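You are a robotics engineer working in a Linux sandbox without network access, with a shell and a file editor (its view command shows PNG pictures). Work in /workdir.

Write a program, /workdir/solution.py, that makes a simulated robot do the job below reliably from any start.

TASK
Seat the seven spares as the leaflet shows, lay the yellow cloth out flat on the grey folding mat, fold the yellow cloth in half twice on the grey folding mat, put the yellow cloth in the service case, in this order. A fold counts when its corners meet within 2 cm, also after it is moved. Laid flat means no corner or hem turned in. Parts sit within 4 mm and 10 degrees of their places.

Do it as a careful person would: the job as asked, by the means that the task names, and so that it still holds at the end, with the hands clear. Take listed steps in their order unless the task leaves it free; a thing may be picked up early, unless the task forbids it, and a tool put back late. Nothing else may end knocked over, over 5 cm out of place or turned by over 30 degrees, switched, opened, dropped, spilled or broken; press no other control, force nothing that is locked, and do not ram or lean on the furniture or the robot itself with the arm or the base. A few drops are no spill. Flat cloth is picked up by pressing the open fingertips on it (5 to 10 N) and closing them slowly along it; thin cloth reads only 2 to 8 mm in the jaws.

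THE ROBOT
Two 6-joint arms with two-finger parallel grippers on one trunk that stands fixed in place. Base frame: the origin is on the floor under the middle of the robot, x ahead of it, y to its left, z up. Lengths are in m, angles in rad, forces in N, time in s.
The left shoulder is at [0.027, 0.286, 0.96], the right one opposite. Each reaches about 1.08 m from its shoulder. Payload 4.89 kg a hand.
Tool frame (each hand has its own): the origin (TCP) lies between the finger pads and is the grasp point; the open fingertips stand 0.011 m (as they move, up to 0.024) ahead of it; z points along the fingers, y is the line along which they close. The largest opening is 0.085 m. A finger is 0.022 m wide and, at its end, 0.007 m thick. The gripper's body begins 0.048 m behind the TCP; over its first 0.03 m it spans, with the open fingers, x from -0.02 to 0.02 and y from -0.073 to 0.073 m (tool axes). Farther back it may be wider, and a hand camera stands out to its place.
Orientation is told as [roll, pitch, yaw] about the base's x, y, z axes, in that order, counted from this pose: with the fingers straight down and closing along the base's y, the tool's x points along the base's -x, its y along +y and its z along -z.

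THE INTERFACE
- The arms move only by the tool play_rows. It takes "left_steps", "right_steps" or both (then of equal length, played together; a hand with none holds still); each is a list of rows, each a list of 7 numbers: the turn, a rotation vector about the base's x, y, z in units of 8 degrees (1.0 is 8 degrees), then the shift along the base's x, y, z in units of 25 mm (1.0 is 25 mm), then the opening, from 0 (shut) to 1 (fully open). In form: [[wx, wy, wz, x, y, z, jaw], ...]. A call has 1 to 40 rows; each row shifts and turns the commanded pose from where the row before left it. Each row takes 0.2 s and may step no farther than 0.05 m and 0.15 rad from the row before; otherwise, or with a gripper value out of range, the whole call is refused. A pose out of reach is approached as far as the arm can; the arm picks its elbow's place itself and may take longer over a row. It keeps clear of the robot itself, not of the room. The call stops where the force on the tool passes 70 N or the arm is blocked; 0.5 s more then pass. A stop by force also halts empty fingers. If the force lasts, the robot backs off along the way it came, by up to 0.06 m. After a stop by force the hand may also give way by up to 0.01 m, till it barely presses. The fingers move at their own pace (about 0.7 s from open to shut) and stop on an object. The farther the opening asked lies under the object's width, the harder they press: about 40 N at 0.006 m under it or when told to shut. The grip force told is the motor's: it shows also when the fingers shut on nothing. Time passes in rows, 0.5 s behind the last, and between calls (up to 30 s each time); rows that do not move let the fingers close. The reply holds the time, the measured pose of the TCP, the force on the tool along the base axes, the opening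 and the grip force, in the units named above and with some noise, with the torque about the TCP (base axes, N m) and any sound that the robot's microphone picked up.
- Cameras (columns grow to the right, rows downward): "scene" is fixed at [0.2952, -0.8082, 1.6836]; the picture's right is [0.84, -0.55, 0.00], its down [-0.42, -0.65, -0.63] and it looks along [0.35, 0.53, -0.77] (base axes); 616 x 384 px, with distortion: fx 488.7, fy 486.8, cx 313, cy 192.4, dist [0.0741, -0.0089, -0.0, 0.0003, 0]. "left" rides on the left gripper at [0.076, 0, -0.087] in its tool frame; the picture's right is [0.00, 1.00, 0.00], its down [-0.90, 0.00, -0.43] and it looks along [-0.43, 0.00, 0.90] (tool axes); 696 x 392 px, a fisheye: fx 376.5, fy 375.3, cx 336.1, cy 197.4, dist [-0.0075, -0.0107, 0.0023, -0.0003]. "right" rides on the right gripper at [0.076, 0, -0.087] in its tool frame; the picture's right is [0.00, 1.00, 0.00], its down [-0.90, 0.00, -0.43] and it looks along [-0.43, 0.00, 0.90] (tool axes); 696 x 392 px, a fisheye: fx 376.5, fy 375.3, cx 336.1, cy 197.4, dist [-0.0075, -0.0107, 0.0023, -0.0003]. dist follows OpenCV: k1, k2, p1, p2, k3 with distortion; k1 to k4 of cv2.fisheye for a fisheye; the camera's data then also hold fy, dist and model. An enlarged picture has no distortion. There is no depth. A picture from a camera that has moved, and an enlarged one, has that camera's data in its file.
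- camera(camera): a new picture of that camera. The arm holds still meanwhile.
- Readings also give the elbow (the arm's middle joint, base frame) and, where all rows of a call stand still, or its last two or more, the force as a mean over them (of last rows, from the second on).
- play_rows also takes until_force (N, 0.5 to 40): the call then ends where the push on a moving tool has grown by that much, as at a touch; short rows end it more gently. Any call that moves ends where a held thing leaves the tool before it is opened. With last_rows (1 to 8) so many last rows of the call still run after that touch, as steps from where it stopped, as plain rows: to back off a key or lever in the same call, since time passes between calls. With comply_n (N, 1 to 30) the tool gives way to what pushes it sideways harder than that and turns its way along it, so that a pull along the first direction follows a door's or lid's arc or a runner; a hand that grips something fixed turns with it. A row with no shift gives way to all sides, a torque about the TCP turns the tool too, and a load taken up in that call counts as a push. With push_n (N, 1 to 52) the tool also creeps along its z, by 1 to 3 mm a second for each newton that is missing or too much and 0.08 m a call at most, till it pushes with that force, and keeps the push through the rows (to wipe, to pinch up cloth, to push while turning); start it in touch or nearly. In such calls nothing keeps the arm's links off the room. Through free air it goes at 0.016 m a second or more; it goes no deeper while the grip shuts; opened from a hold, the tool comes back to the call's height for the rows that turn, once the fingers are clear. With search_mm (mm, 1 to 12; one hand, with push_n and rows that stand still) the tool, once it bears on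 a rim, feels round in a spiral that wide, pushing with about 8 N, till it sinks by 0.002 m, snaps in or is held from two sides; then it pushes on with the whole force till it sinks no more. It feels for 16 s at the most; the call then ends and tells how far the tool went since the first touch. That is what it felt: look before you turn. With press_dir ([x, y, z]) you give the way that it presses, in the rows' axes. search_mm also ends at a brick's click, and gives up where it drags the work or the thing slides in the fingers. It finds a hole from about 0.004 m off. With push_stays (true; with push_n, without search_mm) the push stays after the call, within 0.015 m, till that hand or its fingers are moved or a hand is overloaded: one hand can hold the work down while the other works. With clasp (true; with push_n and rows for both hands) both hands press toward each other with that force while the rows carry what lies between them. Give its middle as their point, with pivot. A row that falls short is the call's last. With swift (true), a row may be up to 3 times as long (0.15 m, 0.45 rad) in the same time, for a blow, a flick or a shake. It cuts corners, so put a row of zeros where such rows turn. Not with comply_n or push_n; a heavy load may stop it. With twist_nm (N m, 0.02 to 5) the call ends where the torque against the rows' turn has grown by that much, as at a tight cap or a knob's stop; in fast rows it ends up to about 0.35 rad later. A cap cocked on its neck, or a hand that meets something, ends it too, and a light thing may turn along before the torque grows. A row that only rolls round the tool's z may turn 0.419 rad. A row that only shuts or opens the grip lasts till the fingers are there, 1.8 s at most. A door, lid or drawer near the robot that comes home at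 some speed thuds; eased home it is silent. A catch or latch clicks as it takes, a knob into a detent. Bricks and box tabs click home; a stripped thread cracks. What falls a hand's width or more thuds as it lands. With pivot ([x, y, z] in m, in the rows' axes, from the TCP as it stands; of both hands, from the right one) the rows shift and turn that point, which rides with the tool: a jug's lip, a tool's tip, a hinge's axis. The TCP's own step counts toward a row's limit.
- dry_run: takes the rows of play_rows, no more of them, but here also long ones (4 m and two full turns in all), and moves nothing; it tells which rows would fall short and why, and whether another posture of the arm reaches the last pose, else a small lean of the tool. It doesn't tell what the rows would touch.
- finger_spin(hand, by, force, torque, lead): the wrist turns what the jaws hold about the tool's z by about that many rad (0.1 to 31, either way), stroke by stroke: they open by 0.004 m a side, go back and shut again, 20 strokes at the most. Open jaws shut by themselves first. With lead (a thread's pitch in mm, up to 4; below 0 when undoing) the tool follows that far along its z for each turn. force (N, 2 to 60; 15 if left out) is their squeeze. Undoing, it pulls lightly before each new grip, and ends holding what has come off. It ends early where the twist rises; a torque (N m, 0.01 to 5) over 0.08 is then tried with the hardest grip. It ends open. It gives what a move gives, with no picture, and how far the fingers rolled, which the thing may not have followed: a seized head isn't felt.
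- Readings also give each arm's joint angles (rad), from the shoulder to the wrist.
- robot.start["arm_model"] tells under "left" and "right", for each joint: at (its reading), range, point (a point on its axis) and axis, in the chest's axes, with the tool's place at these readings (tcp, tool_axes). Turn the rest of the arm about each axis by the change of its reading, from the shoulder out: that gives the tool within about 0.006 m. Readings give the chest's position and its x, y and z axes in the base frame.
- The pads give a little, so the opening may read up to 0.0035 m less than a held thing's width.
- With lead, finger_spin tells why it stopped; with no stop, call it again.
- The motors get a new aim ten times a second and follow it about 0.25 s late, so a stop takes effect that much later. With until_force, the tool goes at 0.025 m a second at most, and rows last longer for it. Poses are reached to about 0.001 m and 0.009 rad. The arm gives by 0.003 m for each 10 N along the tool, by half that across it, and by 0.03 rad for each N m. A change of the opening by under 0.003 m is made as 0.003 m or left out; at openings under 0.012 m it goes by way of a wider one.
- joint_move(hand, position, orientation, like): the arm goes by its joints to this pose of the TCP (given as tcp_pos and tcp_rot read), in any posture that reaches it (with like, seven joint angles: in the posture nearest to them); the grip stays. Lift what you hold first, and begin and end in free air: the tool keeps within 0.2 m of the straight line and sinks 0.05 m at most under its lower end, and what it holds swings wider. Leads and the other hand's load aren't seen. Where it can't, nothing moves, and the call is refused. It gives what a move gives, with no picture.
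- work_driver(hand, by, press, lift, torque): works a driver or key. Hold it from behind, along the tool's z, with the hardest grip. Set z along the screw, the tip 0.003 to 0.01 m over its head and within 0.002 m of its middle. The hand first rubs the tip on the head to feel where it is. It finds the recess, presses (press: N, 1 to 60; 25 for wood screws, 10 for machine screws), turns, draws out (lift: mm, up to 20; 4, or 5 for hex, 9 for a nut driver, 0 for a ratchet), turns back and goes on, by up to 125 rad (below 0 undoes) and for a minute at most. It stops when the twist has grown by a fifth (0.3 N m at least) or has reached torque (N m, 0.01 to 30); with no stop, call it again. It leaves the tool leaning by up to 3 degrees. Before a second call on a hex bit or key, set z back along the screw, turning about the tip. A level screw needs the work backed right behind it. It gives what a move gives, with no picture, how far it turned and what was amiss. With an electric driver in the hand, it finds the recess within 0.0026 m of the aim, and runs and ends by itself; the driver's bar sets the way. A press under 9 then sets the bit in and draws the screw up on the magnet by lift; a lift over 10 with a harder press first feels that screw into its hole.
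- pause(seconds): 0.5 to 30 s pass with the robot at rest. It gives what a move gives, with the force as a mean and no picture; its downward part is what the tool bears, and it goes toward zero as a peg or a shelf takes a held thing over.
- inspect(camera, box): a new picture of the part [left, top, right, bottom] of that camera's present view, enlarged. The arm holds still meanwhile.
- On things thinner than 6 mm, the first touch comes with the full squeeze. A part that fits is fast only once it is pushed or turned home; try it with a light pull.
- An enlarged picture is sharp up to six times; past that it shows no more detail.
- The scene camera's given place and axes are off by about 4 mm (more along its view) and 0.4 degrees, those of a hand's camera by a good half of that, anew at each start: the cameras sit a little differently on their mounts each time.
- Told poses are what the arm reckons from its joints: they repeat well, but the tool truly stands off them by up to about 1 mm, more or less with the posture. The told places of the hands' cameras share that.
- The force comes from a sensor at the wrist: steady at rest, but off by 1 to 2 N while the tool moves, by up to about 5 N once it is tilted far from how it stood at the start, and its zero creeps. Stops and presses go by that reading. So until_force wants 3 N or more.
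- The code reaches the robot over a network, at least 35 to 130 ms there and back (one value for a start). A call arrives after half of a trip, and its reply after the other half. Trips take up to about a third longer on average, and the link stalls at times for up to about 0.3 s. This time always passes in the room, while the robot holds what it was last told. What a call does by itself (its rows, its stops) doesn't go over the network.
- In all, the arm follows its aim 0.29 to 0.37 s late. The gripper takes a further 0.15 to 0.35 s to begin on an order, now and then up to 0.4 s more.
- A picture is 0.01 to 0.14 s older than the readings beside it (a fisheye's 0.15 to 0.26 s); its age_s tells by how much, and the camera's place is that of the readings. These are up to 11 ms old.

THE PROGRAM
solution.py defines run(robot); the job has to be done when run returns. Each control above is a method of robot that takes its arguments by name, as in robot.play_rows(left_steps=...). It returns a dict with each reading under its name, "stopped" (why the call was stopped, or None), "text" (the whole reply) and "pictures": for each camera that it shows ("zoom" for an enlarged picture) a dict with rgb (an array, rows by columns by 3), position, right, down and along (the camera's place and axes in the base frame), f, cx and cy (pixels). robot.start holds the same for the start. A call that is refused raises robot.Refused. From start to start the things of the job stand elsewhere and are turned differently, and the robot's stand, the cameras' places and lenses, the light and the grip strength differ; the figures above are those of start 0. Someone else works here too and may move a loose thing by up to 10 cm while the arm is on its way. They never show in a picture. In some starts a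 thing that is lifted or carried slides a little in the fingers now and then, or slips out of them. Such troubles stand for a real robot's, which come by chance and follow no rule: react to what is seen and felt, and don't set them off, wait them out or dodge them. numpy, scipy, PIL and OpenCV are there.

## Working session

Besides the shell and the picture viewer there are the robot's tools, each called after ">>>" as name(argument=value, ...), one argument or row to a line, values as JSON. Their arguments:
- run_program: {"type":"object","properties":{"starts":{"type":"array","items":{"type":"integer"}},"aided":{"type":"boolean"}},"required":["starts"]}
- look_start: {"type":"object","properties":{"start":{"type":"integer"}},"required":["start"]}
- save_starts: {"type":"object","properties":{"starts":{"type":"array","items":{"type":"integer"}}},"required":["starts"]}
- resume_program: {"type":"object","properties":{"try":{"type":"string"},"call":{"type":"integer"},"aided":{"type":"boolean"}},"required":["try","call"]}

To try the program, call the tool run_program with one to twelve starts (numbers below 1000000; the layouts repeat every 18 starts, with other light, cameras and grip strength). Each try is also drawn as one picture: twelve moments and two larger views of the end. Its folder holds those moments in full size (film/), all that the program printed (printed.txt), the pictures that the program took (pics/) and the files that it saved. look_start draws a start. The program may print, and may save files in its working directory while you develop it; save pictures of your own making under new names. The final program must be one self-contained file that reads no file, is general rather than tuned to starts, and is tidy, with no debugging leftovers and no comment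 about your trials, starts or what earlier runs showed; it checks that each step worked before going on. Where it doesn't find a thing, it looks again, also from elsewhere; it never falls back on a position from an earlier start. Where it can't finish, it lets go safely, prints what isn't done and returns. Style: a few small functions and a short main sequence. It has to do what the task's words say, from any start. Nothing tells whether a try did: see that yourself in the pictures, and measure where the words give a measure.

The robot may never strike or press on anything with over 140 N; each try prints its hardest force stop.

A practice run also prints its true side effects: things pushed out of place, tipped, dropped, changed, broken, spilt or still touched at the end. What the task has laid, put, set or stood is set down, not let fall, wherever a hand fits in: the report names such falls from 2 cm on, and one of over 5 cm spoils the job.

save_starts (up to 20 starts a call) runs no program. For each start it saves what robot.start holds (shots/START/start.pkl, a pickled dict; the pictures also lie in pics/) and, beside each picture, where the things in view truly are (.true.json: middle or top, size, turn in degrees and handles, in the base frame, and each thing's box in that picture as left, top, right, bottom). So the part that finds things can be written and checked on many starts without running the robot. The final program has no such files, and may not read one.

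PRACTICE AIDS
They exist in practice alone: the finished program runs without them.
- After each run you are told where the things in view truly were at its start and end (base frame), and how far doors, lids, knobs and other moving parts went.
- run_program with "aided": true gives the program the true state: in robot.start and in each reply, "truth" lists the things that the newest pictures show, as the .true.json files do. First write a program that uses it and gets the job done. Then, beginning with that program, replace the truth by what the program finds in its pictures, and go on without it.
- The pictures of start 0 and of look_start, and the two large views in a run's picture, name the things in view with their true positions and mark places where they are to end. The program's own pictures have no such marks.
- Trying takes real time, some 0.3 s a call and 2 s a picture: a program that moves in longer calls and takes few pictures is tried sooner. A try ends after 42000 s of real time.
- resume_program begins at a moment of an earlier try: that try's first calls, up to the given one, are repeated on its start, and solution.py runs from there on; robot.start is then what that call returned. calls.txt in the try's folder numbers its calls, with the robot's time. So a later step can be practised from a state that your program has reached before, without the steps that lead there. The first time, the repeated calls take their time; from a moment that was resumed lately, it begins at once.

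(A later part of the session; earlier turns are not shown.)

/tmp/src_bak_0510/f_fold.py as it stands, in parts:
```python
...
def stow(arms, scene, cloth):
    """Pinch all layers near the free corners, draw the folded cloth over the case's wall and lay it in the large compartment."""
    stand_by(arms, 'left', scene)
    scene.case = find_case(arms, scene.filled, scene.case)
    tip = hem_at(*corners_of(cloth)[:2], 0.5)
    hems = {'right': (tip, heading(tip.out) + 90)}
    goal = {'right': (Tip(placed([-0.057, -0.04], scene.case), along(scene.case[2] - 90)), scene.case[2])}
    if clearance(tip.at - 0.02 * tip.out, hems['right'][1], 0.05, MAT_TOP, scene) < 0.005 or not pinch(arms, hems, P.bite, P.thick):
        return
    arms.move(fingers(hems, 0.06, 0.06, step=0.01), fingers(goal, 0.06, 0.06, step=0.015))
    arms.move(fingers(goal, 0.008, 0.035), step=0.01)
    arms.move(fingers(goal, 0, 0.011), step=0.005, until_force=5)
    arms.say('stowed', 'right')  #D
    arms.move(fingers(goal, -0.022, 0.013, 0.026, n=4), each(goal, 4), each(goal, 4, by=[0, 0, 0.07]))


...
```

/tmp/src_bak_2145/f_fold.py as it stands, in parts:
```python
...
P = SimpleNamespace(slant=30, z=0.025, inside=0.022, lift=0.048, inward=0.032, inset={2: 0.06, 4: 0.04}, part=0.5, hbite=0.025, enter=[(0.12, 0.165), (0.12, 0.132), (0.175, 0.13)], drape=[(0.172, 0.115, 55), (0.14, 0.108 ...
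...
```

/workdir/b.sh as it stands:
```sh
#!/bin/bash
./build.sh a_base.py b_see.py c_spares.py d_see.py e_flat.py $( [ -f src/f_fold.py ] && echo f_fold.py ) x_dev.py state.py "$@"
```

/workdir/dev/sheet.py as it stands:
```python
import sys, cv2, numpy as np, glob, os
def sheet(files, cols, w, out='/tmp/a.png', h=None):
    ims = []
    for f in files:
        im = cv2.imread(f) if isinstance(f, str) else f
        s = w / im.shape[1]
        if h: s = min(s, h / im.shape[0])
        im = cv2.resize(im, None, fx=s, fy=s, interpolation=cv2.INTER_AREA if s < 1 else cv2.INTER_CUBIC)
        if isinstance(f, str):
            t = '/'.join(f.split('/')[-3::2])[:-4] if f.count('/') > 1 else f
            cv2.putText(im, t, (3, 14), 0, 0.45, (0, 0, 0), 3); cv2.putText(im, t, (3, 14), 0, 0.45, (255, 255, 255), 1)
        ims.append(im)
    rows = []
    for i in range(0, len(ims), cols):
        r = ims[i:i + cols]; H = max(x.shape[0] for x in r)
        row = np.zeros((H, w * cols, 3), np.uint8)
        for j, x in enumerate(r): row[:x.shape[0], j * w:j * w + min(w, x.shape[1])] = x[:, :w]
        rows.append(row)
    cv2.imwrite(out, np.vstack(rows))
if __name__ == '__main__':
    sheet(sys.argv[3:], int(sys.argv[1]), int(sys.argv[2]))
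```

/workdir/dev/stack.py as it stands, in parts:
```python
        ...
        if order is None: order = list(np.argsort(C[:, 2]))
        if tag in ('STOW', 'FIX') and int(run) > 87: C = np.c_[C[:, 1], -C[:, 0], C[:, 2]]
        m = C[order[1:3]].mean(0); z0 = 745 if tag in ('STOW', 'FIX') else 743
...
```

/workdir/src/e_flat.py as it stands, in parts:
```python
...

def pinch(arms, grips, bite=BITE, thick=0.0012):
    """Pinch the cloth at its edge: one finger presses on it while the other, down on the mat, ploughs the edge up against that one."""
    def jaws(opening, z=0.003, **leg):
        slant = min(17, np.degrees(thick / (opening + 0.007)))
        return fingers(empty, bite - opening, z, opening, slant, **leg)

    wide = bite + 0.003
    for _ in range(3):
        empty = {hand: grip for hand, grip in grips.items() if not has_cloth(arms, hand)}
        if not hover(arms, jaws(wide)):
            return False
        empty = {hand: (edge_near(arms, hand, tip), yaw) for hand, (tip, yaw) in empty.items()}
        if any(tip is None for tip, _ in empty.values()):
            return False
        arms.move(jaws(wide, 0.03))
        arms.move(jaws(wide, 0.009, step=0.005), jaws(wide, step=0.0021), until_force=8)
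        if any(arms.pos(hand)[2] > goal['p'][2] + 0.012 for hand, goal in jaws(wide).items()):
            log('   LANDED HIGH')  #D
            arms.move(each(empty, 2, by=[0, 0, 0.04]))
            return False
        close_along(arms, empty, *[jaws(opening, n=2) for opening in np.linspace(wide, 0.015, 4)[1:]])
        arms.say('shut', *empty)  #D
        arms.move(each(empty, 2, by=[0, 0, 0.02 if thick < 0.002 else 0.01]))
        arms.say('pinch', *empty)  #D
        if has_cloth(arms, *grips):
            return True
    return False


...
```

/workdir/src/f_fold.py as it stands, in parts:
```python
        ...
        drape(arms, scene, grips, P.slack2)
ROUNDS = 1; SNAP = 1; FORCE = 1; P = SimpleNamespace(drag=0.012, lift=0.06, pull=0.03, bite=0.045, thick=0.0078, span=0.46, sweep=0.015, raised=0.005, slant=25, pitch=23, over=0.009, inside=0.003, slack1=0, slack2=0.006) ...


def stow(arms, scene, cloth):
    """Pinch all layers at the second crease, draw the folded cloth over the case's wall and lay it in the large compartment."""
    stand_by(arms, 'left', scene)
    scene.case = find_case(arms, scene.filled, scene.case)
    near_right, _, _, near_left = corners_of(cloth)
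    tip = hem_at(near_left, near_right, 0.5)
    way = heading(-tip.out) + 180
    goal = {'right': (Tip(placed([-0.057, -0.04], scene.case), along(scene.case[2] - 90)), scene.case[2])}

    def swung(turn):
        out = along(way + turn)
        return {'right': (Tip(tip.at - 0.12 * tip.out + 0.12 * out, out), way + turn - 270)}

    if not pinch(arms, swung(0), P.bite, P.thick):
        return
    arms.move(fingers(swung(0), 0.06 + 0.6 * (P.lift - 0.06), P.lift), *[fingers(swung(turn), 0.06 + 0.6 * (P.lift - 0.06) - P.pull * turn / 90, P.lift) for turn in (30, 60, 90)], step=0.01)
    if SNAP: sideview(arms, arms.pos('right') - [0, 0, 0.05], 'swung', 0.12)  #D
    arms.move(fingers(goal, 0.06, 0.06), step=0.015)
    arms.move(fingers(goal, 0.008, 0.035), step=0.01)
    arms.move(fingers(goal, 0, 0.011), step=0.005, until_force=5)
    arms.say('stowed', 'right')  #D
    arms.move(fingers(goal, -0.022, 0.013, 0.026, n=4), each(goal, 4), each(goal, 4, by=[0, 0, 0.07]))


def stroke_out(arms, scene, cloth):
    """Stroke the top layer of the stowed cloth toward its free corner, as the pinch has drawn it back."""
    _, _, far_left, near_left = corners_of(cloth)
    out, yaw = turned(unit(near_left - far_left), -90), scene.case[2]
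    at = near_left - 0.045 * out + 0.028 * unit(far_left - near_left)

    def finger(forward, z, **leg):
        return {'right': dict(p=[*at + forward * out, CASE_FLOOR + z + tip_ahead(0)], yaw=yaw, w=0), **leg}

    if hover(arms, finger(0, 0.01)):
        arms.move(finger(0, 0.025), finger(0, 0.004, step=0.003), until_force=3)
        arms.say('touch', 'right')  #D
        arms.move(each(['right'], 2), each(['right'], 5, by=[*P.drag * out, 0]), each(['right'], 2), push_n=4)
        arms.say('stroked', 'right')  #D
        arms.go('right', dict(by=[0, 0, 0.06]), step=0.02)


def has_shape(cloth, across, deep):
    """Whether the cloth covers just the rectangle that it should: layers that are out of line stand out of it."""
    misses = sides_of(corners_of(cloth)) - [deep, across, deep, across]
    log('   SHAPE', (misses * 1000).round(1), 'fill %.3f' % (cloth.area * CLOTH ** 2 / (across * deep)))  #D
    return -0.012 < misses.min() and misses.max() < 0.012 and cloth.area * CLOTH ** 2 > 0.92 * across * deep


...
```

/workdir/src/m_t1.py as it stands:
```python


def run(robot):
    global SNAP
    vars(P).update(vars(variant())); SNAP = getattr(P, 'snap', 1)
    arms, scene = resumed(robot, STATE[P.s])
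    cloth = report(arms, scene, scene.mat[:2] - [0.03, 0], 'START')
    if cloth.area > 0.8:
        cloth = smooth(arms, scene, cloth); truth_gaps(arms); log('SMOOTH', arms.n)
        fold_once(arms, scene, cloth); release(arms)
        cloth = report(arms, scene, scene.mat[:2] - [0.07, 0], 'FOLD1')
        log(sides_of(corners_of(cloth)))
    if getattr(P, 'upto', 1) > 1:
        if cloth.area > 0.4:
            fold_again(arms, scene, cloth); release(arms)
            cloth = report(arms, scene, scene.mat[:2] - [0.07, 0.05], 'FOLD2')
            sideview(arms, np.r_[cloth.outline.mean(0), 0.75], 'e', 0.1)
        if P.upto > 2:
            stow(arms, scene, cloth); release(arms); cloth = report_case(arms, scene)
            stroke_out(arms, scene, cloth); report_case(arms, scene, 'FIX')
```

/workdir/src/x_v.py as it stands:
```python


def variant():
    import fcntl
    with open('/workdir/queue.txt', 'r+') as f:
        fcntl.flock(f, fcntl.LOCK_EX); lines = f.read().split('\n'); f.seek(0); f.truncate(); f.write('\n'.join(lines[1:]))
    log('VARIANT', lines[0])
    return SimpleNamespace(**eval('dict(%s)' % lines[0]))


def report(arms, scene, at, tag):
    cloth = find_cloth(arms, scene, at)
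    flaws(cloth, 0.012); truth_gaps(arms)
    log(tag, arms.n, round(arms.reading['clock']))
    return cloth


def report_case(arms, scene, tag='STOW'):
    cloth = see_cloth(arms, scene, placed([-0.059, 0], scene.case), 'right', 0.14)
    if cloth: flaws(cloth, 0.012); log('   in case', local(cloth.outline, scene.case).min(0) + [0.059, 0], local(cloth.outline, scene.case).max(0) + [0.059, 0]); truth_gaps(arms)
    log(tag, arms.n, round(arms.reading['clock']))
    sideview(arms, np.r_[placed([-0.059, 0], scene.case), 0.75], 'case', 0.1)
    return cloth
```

View /tmp/a.png

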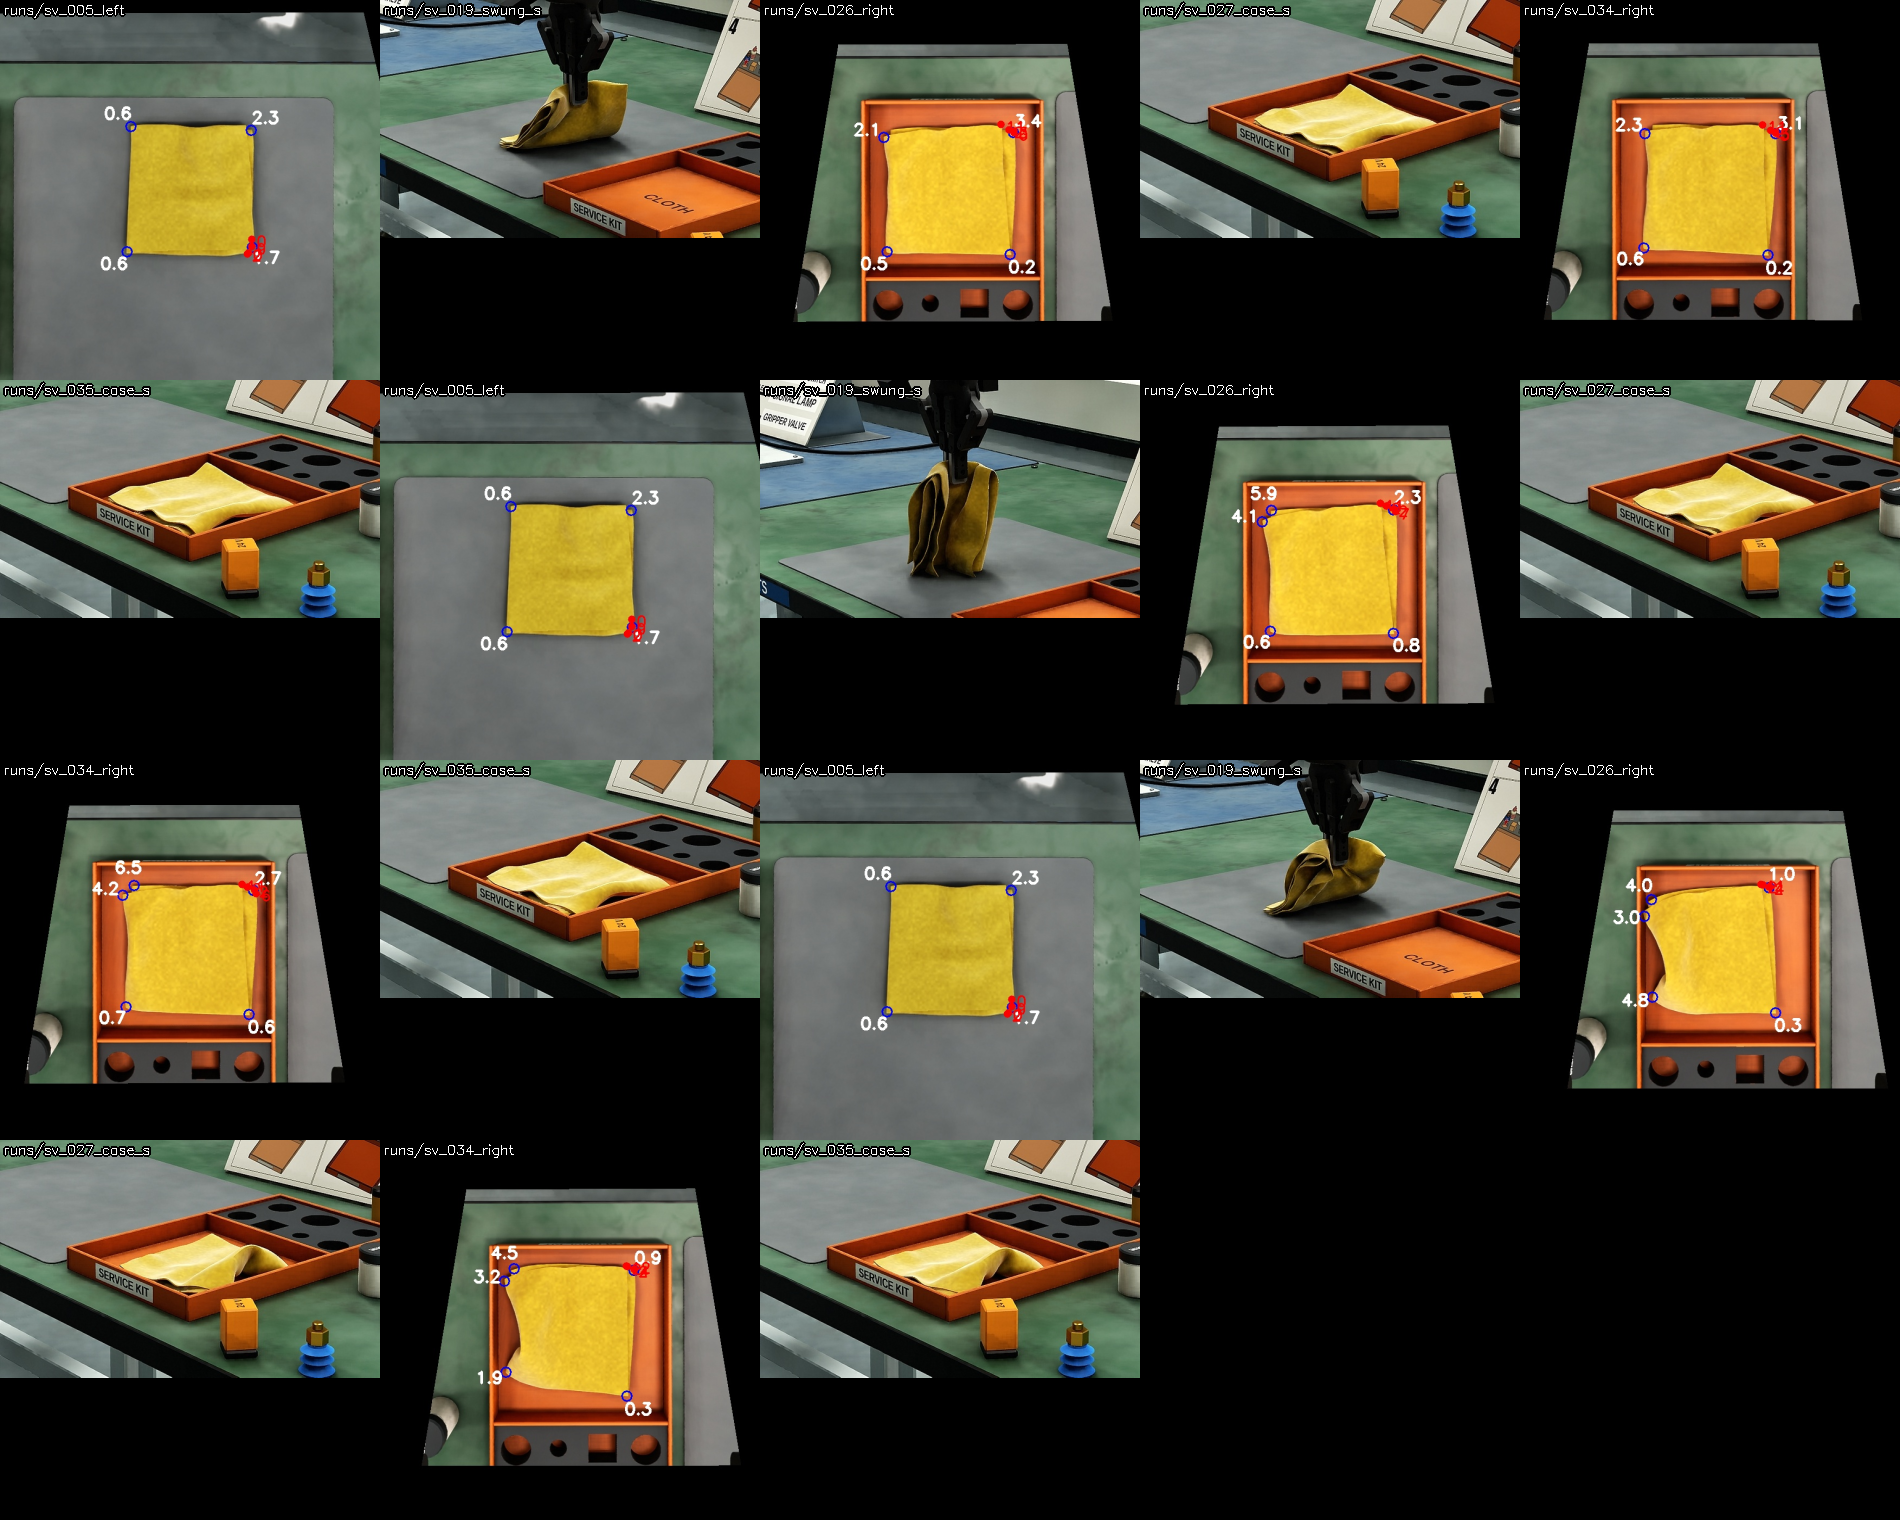

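```bash
cd /workdir; python3 - <<'EOF'
s=open('src/f_fold.py').read()
a=s.index('def stroke_out('); b=s.index('def has_shape')
s=s[:a]+s[b:]
s=s.replace("drag=0.012, ","narrow=0.015, shift=0, ")
open('src/f_fold.py','w').write(s)
s=open('src/m_t1.py').read()
s=s.replace("\n            stroke_out(arms, scene, cloth); report_case(arms, scene, 'FIX')","")
open('src/m_t1.py','w').write(s)
s=open('src/e_flat.py').read()
s=s.replace("for opening in np.linspace(wide, 0.015, 4)[1:]])","for opening in np.linspace(wide, 0.015, 4)[1:]], *[jaws(P.narrow, n=3)] * (P.narrow < 0.015))")
open('src/e_flat.py','w').write(s)
EOF
./b.sh x_v.py m_t1.py; printf "s=46, upto=3, narrow=0.005\ns=46, upto=3, narrow=0.005, bite=0.05\ns=46, upto=3, narrow=0.005, bite=0.038\n" > queue.txt
```

```text
1592 solution.py
```

>>> resume_program(
  try="085_start46",
  call=220,
  aided=true,
)

```text
start 46: the program ran to its end; ended at 519 s after 27 calls; force stops 0; side effects: none; picture: runs/092_start46/film.png
truly, at the start (base frame, m): oil bottle middle [0.764, -0.508, 0.782], turned 168.0 degrees; grease pot middle [0.708, -0.406, 0.762], turned 177.0 degrees; filter cartridge middle [0.862, -0.275, 0.764], turned -8.0 degrees; spare relay middle [0.506, -0.426, 0.762], turned 57.0 degrees; shock absorber middle [0.662, -0.48, 0.77], turned -15.0 degrees; suction cup middle [0.529, -0.496, 0.761], turned -21.0 degrees; suction cup middle [0.713, -0.599, 0.761], turned -133.0 degrees; yellow cloth middle [0.73, 0.33, 0.758], its own corners [[0.724, 0.414, 0.741], [0.71, 0.339, 0.742], [0.743, 0.205, 0.743], [0.643, 0.31, 0.741]], 29% lying open; grey folding mat top [0.688, 0.043, 0.742], turned -90.0 degrees; case top [0.611, -0.25, 0.744], turned -90.0 degrees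; service case middle [0.67, -0.25, 0.752], turned -90.0 degrees
truly, at the end (base frame, m): oil bottle middle [0.764, -0.508, 0.782], turned 168.0 degrees; grease pot middle [0.708, -0.406, 0.762], turned 177.0 degrees; filter cartridge middle [0.862, -0.275, 0.764], turned -8.0 degrees; spare relay middle [0.506, -0.426, 0.762], turned 57.0 degrees; shock absorber middle [0.662, -0.48, 0.77], turned -15.0 degrees; suction cup middle [0.529, -0.496, 0.761], turned -21.0 degrees; suction cup middle [0.713, -0.599, 0.761], turned -133.0 degrees; yellow cloth middle [0.614, -0.257, 0.749], its own corners [[0.547, -0.2, 0.754], [0.548, -0.205, 0.745], [0.552, -0.187, 0.745], [0.553, -0.186, 0.747]], 26% lying open; grey folding mat top [0.688, 0.043, 0.742], turned -90.0 degrees; case top [0.611, -0.25, 0.744], turned -90.0 degrees; service case middle [0.67, -0.25, 0.752], turned -90.0 degrees; yellow plug middle [0.662, 0.714, 0.747], turned -90.0 degrees
```

>>> resume_program(
  try="085_start46",
  call=220,
  aided=true,
)

```text
start 46: the program ran to its end; ended at 515 s after 27 calls; force stops 0; side effects: none; picture: runs/093_start46/film.png
truly, at the start (base frame, m): oil bottle middle [0.764, -0.508, 0.782], turned 168.0 degrees; grease pot middle [0.708, -0.406, 0.762], turned 177.0 degrees; filter cartridge middle [0.862, -0.275, 0.764], turned -8.0 degrees; spare relay middle [0.506, -0.426, 0.762], turned 57.0 degrees; shock absorber middle [0.662, -0.48, 0.77], turned -15.0 degrees; suction cup middle [0.529, -0.496, 0.761], turned -21.0 degrees; suction cup middle [0.713, -0.599, 0.761], turned -133.0 degrees; yellow cloth middle [0.73, 0.33, 0.758], its own corners [[0.724, 0.414, 0.741], [0.71, 0.339, 0.742], [0.743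, 0.205, 0.743], [0.643, 0.31, 0.741]], 29% lying open; grey folding mat top [0.688, 0.043, 0.742], turned -90.0 degrees; case top [0.611, -0.25, 0.744], turned -90.0 degrees; service case middle [0.67, -0.25, 0.752], turned -90.0 degrees
truly, at the end (base frame, m): oil bottle middle [0.764, -0.508, 0.782], turned 168.0 degrees; grease pot middle [0.708, -0.406, 0.762], turned 177.0 degrees; filter cartridge middle [0.862, -0.275, 0.764], turned -8.0 degrees; spare relay middle [0.506, -0.426, 0.762], turned 57.0 degrees; shock absorber middle [0.662, -0.48, 0.77], turned -15.0 degrees; suction cup middle [0.529, -0.496, 0.761], turned -21.0 degrees; suction cup middle [0.713, -0.599, 0.761], turned -133.0 degrees; yellow cloth middle [0.616, -0.255, 0.748], its own corners [[0.548, -0.199, 0.755], [0.551, -0.197, 0.745], [0.555, -0.186, 0.745], [0.557, -0.185, 0.749]], 27% lying open; grey folding mat top [0.688, 0.043, 0.742], turned -90.0 degrees; case top [0.611, -0.25, 0.744], turned -90.0 degrees; service case middle [0.67, -0.25, 0.752], turned -90.0 degrees; yellow plug middle [0.662, 0.714, 0.747], turned -90.0 degrees
```

>>> resume_program(
  try="085_start46",
  call=220,
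  aided=true,
)

```text
start 46: the program ran to its end; ended at 515 s after 27 calls; force stops 0; side effects: none; picture: runs/094_start46/film.png
truly, at the start (base frame, m): oil bottle middle [0.764, -0.508, 0.782], turned 168.0 degrees; grease pot middle [0.708, -0.406, 0.762], turned 177.0 degrees; filter cartridge middle [0.862, -0.275, 0.764], turned -8.0 degrees; spare relay middle [0.506, -0.426, 0.762], turned 57.0 degrees; shock absorber middle [0.662, -0.48, 0.77], turned -15.0 degrees; suction cup middle [0.529, -0.496, 0.761], turned -21.0 degrees; suction cup middle [0.713, -0.599, 0.761], turned -133.0 degrees; yellow cloth middle [0.73, 0.33, 0.758], its own corners [[0.724, 0.414, 0.741], [0.71, 0.339, 0.742], [0.743, 0.205, 0.743], [0.643, 0.31, 0.741]], 29% lying open; grey folding mat top [0.688, 0.043, 0.742], turned -90.0 degrees; case top [0.611, -0.25, 0.744], turned -90.0 degrees; service case middle [0.67, -0.25, 0.752], turned -90.0 degrees
truly, at the end (base frame, m): oil bottle middle [0.764, -0.508, 0.782], turned 168.0 degrees; grease pot middle [0.708, -0.406, 0.762], turned 177.0 degrees; filter cartridge middle [0.862, -0.275, 0.764], turned -8.0 degrees; spare relay middle [0.506, -0.426, 0.762], turned 57.0 degrees; shock absorber middle [0.662, -0.48, 0.77], turned -15.0 degrees; suction cup middle [0.529, -0.496, 0.761], turned -21.0 degrees; suction cup middle [0.713, -0.599, 0.761], turned -133.0 degrees; yellow cloth middle [0.61, -0.241, 0.748], its own corners [[0.537, -0.193, 0.754], [0.541, -0.19, 0.745], [0.544, -0.174, 0.745], [0.546, -0.173, 0.749]], 26% lying open; grey folding mat top [0.688, 0.043, 0.742], turned -90.0 degrees; case top [0.611, -0.25, 0.744], turned -90.0 degrees; service case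 middle [0.67, -0.25, 0.752], turned -90.0 degrees; yellow plug middle [0.662, 0.714, 0.747], turned -90.0 degrees
```

```bash
cd /workdir; python3 dev/stack.py 092 093 094; grep -h "shut\|pinch\|stowed\|STOPPED\|SHORT" runs/09[234]*/log.txt | cut -c1-150; python3 dev/sheet.py 3 380 $(ls runs/09[234]*/sv_*.jpg | grep -v 005_left)
```

```text
   START L1(-16,  4,z 0) L2(  0,  0,z 0) L3(  0,  0,z 2) L4( -8,  4,z 9) max 16 (16)
   STOW  L1(-18,  4,z 0) L2(  0,  0,z 0) L3(  0,  0,z 2) L4(-14,  6,z 9) max 19 (19)
   START L1(-16,  4,z 0) L2(  0,  0,z 0) L3(  0,  0,z 2) L4( -8,  4,z 9) max 16 (16)
   STOW  L1(-12,  5,z 0) L2(  0,  1,z 0) L3(  0, -1,z 4) L4(-14,  8,z10) max 17 (16)
   START L1(-16,  4,z 0) L2(  0,  0,z 0) L3(  0,  0,z 2) L4( -8,  4,z 9) max 16 (16)
   STOW  L1(-16,  4,z 0) L2(  0,  1,z 0) L3(  0, -1,z 4) L4(-20,  8,z 9) max 22 (21)
 15  498s(  83) shut     right p=[0.5761 0.0664 0.7691] a=[-91.   0.  17.] w=0.0076 F=[-4.1  0.7  6.3] g=10
 16  499s(  92) pinch    right p=[0.577  0.0657 0.7774] a=[-91.   0.  17.] w=0.0059 F=[ 0.6  0.6 -0.1] g=7
 22  513s( 187) stowed   right p=[ 0.6137 -0.2916  0.778 ] a=[ 0.  0. -0.] w=0.0036 F=[-0.2  0.6  2.7] g=21
 15  493s(  38) shut     right p=[0.5812 0.0653 0.768 ] a=[-91.  -0.  17.] w=0.0036 F=[-1.7  0.1  3.8] g=21
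 16  495s(  47) pinch    right p=[0.581  0.0647 0.777 ] a=[-91.  -0.  17.] w=0.0036 F=[0.2 0.2 0.1] g=21
 22  508s( 132) stowed   right p=[ 0.6134 -0.2914  0.7777] a=[0. 0. 0.] w=0.0036 F=[0.5 0.1 1.6] g=20
 15  495s(  44) shut     right p=[0.5706 0.0657 0.7686] a=[-91.   0.  17.] w=0.0106 F=[-2.2  0.2  4.1] g=19
 16  496s(  50) pinch    right p=[0.5709 0.066  0.7774] a=[-91.   0.  17.] w=0.0106 F=[-0.3  0.4 -0.3] g=19
 22  508s( 114) stowed   right p=[ 0.613  -0.2911  0.7775] a=[-0.  0.  0.] w=0.0079 F=[0.1 0.4 1. ] g=14
```

View /tmp/a.png

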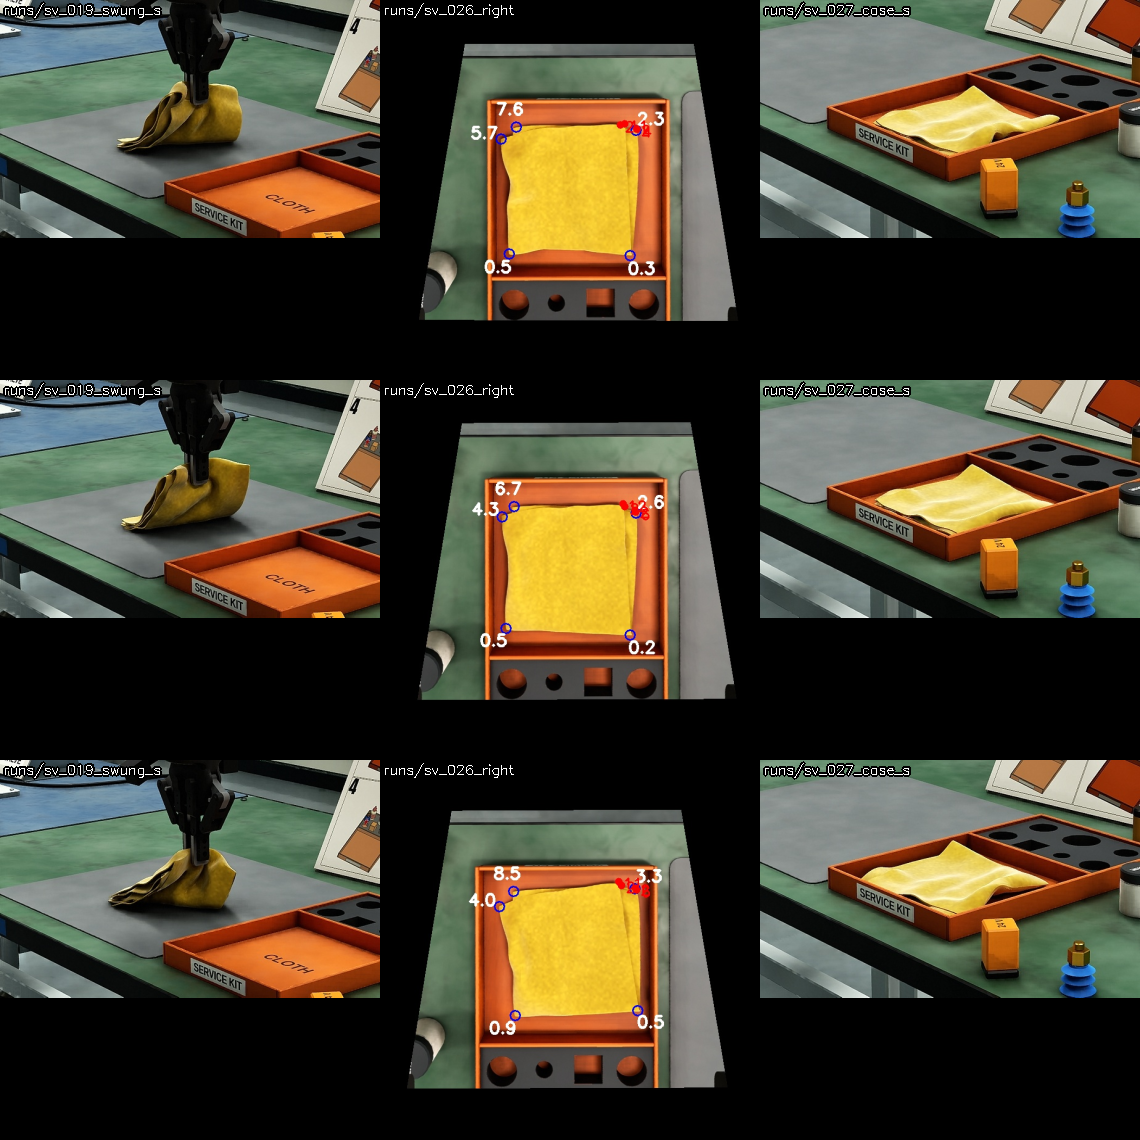

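```bash
cd /workdir; python3 - <<'EOF'
s=open('src/f_fold.py').read(); o=open('/tmp/src_bak_0510/f_fold.py').read()
a=s.index('def stow('); b=s.index('def has_shape')
s=s[:a]+o[o.index('def stow('):o.index('def has_shape')].replace('near the free corners','at the first crease').replace('P.bite, P.thick)','P.bite, P.thick, P.narrow)')+s[b:]
s=s.replace("shift=0, lift=0.06, pull=0.03, ","")
open('src/f_fold.py','w').write(s)
s=open('src/e_flat.py').read()
s=s.replace("*[jaws(P.narrow, n=3)] * (P.narrow < 0.015)","*[jaws(narrow, n=3)] * (narrow < 0.015)").replace("thick=0.0012):","thick=0.0012, narrow=0.015):")
open('src/e_flat.py','w').write(s)
s=open('dev/stack.py').read()
s=s.replace("int(run) > 87","87 < int(run) < 95")
open('dev/stack.py','w').write(s)
EOF
cat dev/tops.py | head -20; for s in 54 56 58 62; do echo $s $(grep "^   cloth" runs/087_start$s/log.txt | awk '{printf "%s:%s ", $2, $5}'); done
```

```text
import sys, glob, cv2, numpy as np
sys.path.insert(0,'dev'); from sheet import sheet
run, size = sys.argv[1], int(sys.argv[2]); ims=[]
for a in sys.argv[3:]:
    s, *r = a.split(':'); lo, hi = (int(r[0]), int(r[1])) if r else (0, 9999)
    for x in sorted(glob.glob('runs/%s_start%s/sv_*_left.jpg'%(run,s))+glob.glob('runs/%s_start%s/sv_*_right.jpg'%(run,s))):
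        n=int(x.split('sv_')[1][:3])
        if lo<=n<=hi:
            im=cv2.resize(cv2.imread(x),(size,size),interpolation=cv2.INTER_AREA); cv2.putText(im,'%s:%d'%(s,n),(3,18),0,0.6,(255,255,255),2); ims.append(im)
sheet(ims,1800//size,size)
54 51:0.19 63:0.42 71:0.45 83:0.32 91:0.35 106:0.24 114:0.26 126:0.40 134:0.43 146:0.47 164:0.63 184:1.00 197:0.98 216:0.97 241:0.98 251:0.99 270:1.01 291:1.01 303:1.01 320:0.51 354:0.26 373:0.27
56 51:0.28 63:0.47 81:0.86 100:0.99 125:0.96 144:0.99 165:1.00 184:0.98 209:1.00 223:1.00 240:0.51 271:0.26 290:0.26
58 51:0.24 63:0.44 81:0.70 101:0.66 121:0.68 133:0.35 141:0.37 153:0.32 161:0.33 173:0.41 181:0.42 193:0.37 211:0.64 231:0.88 250:0.96 279:1.00 298:1.00 315:1.00
62 51:0.20 63:0.37 71:0.39 83:0.37 101:0.42 113:0.47 131:0.90 150:0.96 159:0.97 178:0.98 195:0.95 214:1.00 227:1.00 239:1.00 256:0.50 287:0.26 306:0.28
```

```bash
cd /workdir; python3 dev/tops.py 087 360 54:184:291 56:100:209 58:250:315 62:150:227
```

```text
(no output)
```

View /tmp/a.png

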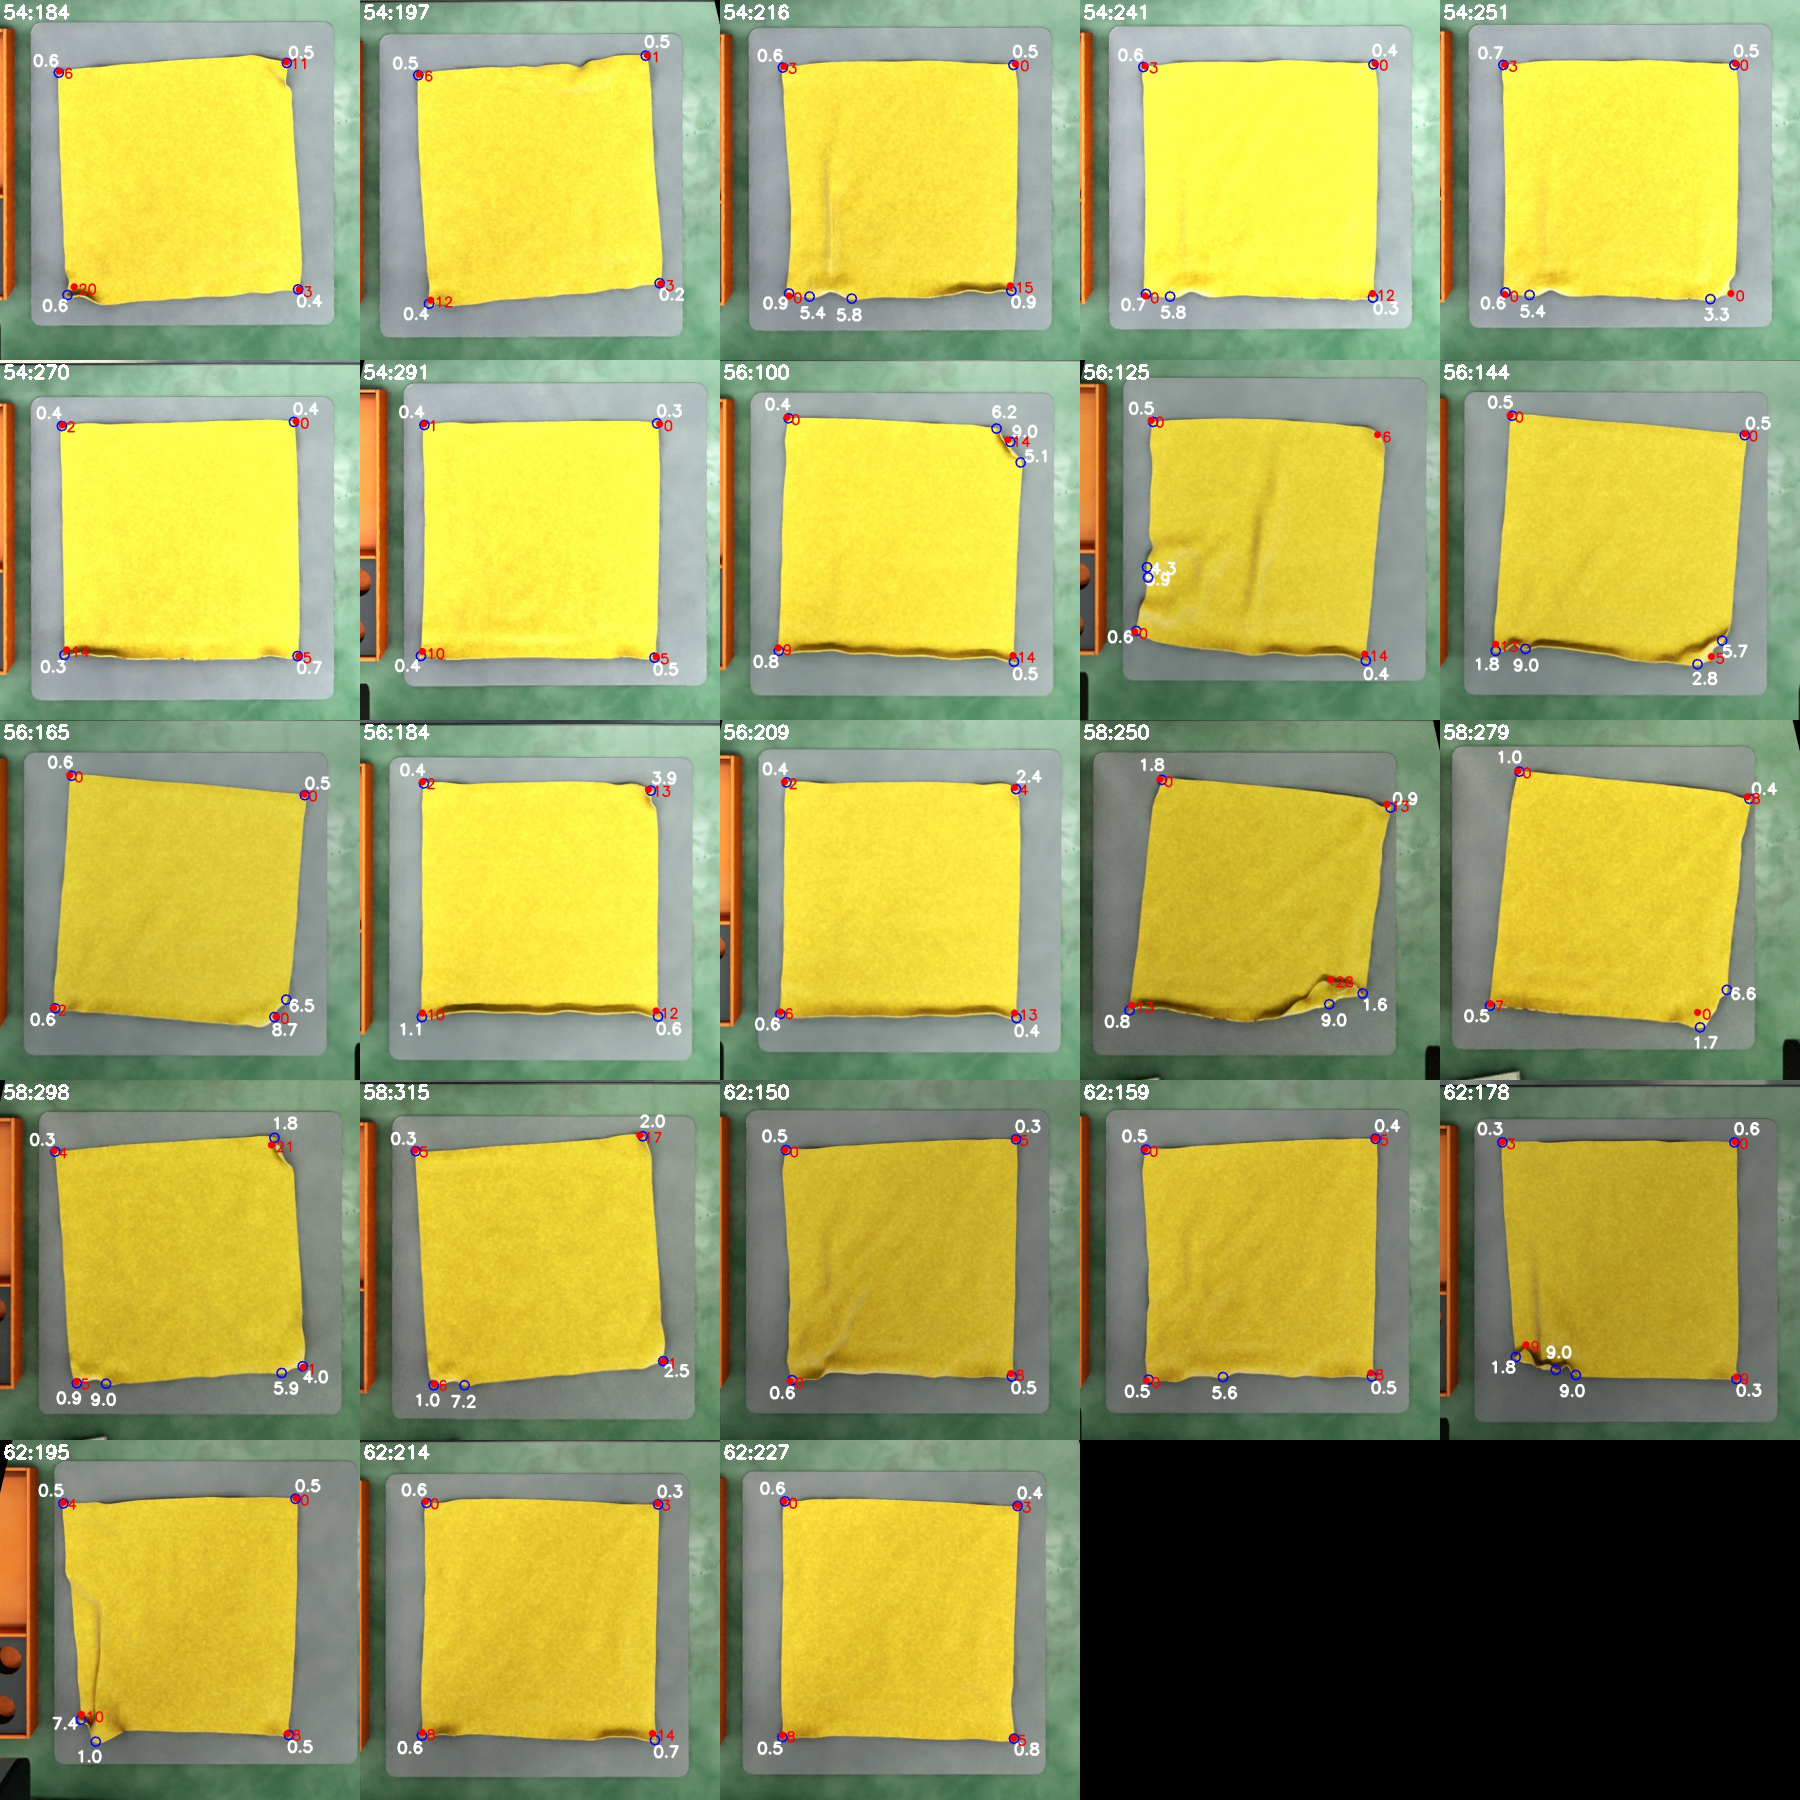

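```bash
cd /workdir; for s in 54 56 58 62; do echo == $s; awk '/^FLAT/{exit} /^   cloth/{printf "[%s %s]\n", $2, $5} /flaws|visit/{print}' runs/087_start$s/log.txt | grep -v "^\[.* 0\.[0-8]" | cut -c1-330 | grep -v visit | sed 's/diag.*//' ; done
```

```text
== 54
[184 1.00]
   flaws [([0.842, -0.142], -42, 36), ([0.546, 0.115], 139, 31)] sides [0.2769 0.2767 0.2768 0.27  ] 
[197 0.98]
[216 0.97]
   flaws [([0.826, -0.134], -43, 80), ([0.684, -0.138], -87, 49), ([0.826, -0.133], -43, 37), ([0.822, 0.061], 1, 20), ([0.821, 0.126], 45, 21)] sides [0.2746 0.258  0.2702 0.274 ] 
[241 0.98]
   flaws [] sides [0.2658 0.2667 0.2791 0.2732] 
[251 0.99]
   flaws [([0.834, 0.126], 43, 41)] sides [0.267  0.2685 0.2799 0.2739] 
   flaws [([0.834, 0.126], 43, 41)] sides [0.267  0.2685 0.2799 0.2739] 
[270 1.01]
   flaws [([0.815, -0.052], 0, 27), ([0.815, -0.145], -45, 35), ([0.815, 0.129], 45, 22), ([0.815, 0.0], 0, 16)] sides [0.2699 0.2739 0.2799 0.2737] 
[291 1.01]
   flaws [] sides [0.2724 0.2714 0.2774 0.2741] 
[303 1.01]
   flaws [] sides [0.2736 0.2715 0.2765 0.2737] 
   flaws [] sides [0.2736 0.2715 0.2765 0.2737] 
== 56
[100 0.99]
   flaws [([0.502, 0.285], 132, 47), ([0.764, 0.078], -3, 22), ([0.774, 0.272], 42, 29), ([0.768, 0.16], -3, 19), ([0.76, 0.0], -48, 20)] sides [0.2717 0.2722 0.2722 0.2755] 
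[125 0.96]
[144 0.99]
   flaws [([0.784, 0.272], 39, 64), ([0.761, 0.081], -7, 18), ([0.752, 0.002], -51, 21), ([0.769, 0.142], -7, 12)] sides [0.2653 0.2732 0.2766 0.2735] 
[165 1.00]
   flaws [([0.783, 0.274], 40, 45)] sides [0.2746 0.273  0.2741 0.2737] 
   flaws [([0.783, 0.274], 40, 45)] sides [0.2746 0.273  0.2741 0.2737] 
[184 0.98]
   flaws [([0.759, 0.084], 0, 21), ([0.759, 0.182], 0, 20), ([0.76, 0.236], 0, 18), ([0.491, 0.28], 135, 25), ([0.758, 0.006], -45, 24)] sides [0.266  0.2731 0.2697 0.2742] 
[209 1.00]
   flaws [] sides [0.2728 0.2737 0.2702 0.2739] 
[223 1.00]
   flaws [] sides [0.2741 0.2726 0.2717 0.2758] 
   flaws [] sides [0.2741 0.2726 0.2717 0.2758] 
== 58
[250 0.96]
   flaws [([0.873, 0.132], 41, 67), ([0.868, -0.136], -47, 39), ([0.616, 0.167], 127, 28), ([0.866, 0.045], 2, 16), ([0.869, -0.06], 2, 14), ([0.588, -0.109], -141, 17)] sides [0.2856 0.2645 0.2509 0.2791] 
[279 1.00]
   flaws [([0.888, 0.133], 39, 39)] sides [0.2776 0.2721 0.2742 0.2729] 
   flaws [([0.888, 0.133], 39, 39)] sides [0.2776 0.2721 0.2742 0.2729] 
[298 1.00]
   flaws [([0.587, 0.112], 139, 48), ([0.883, -0.145], -41, 28), ([0.862, 0.128], 49, 20)] sides [0.2782 0.2741 0.2747 0.2749] 
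[315 1.00]
   flaws [([0.879, -0.14], -40, 26)] sides [0.2761 0.2765 0.2682 0.2735] 
   flaws [([0.879, -0.14], -40, 26)] sides [0.2761 0.2765 0.2682 0.2735] 
== 62
[131 0.90]
[150 0.96]
   flaws [([0.914, -0.083], -3, 21)] sides [0.2563 0.2584 0.2823 0.2736] 
[159 0.97]
[178 0.98]
   flaws [([0.812, -0.141], -86, 35), ([0.906, -0.14], -45, 47), ([0.906, -0.068], -4, 12)] sides [0.2658 0.2603 0.2835 0.2762] 
[195 0.95]
[214 1.00]
   flaws [([0.922, 0.129], 43, 21), ([0.638, -0.135], -137, 19)] sides [0.2761 0.2716 0.2763 0.2704] 
[227 1.00]
   flaws [] sides [0.2781 0.2681 0.2747 0.2736] 
[239 1.00]
   flaws [] sides [0.2771 0.2689 0.2748 0.2734] 
   flaws [] sides [0.2771 0.2689 0.2748 0.2734] 
```

```bash
cd /workdir; ls runs/087_start61/pics | tail -42 | head -30 | tr '\n' ' '; cat runs/087_start61/calls.txt | sed -n 128,140p | cut -c1-150; cat runs/087_start61/pics/$(ls runs/087_start61/pics | grep json | tail -1); ls dev
```

```text
142_zoom.json 142_zoom.png 153_zoom.json 153_zoom.png 156_zoom.json 156_zoom.png 167_zoom.json 167_zoom.png 175_scene.json 175_scene.png 176_zoom.json 176_zoom.png 183_zoom.json 183_zoom.png 184_zoom.json 184_zoom.png 187_zoom.json 187_zoom.png 191_zoom.json 191_zoom.png 195_zoom.json 195_zoom.png 198_zoom.json 198_zoom.png 203_zoom.json 203_zoom.png 211_zoom.json 211_zoom.png 218_zoom.json 218_zoom.png 128 250.4 s inspect
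129 254.0 s play_rows
130 257.2 s play_rows
131 259.8 s play_rows
132 263.1 s play_rows
133 264.3 s play_rows
134 267.4 s play_rows
135 271.1 s play_rows
136 272.2 s pause
137 272.3 s inspect
138 275.9 s play_rows
139 278.7 s play_rows
140 288.3 s play_rows
{"position": [0.4937, -1.0622, 1.1417], "right": [0.9855, -0.1697, 0.0], "down": [-0.0562, -0.3263, -0.9436], "along": [0.1602, 0.9299, -0.3311], "f": 1457.1, "cx": 261.4, "cy": 36.1, "age_s": 0.104}cal0.py
cal1.py
col.py
corner.py
e1.py
e2.py
e3.py
e4.py
e5.py
e6.py
e7.py
e8.py
e9.py
flat1.py
flat2.py
hang.py
lib0.py
lib1.py
lib2.py
pin.py
prof.py
see.py
sheet.py
sl.py
sp.py
stack.py
stages.py
state.py
sum.py
t1.py
t10.py
t11.py
t2.py
t3.py
t4.py
t5.py
t6.py
t7.py
t8.py
t9.py
tail.py
tops.py
vis0.py
zs.py
```

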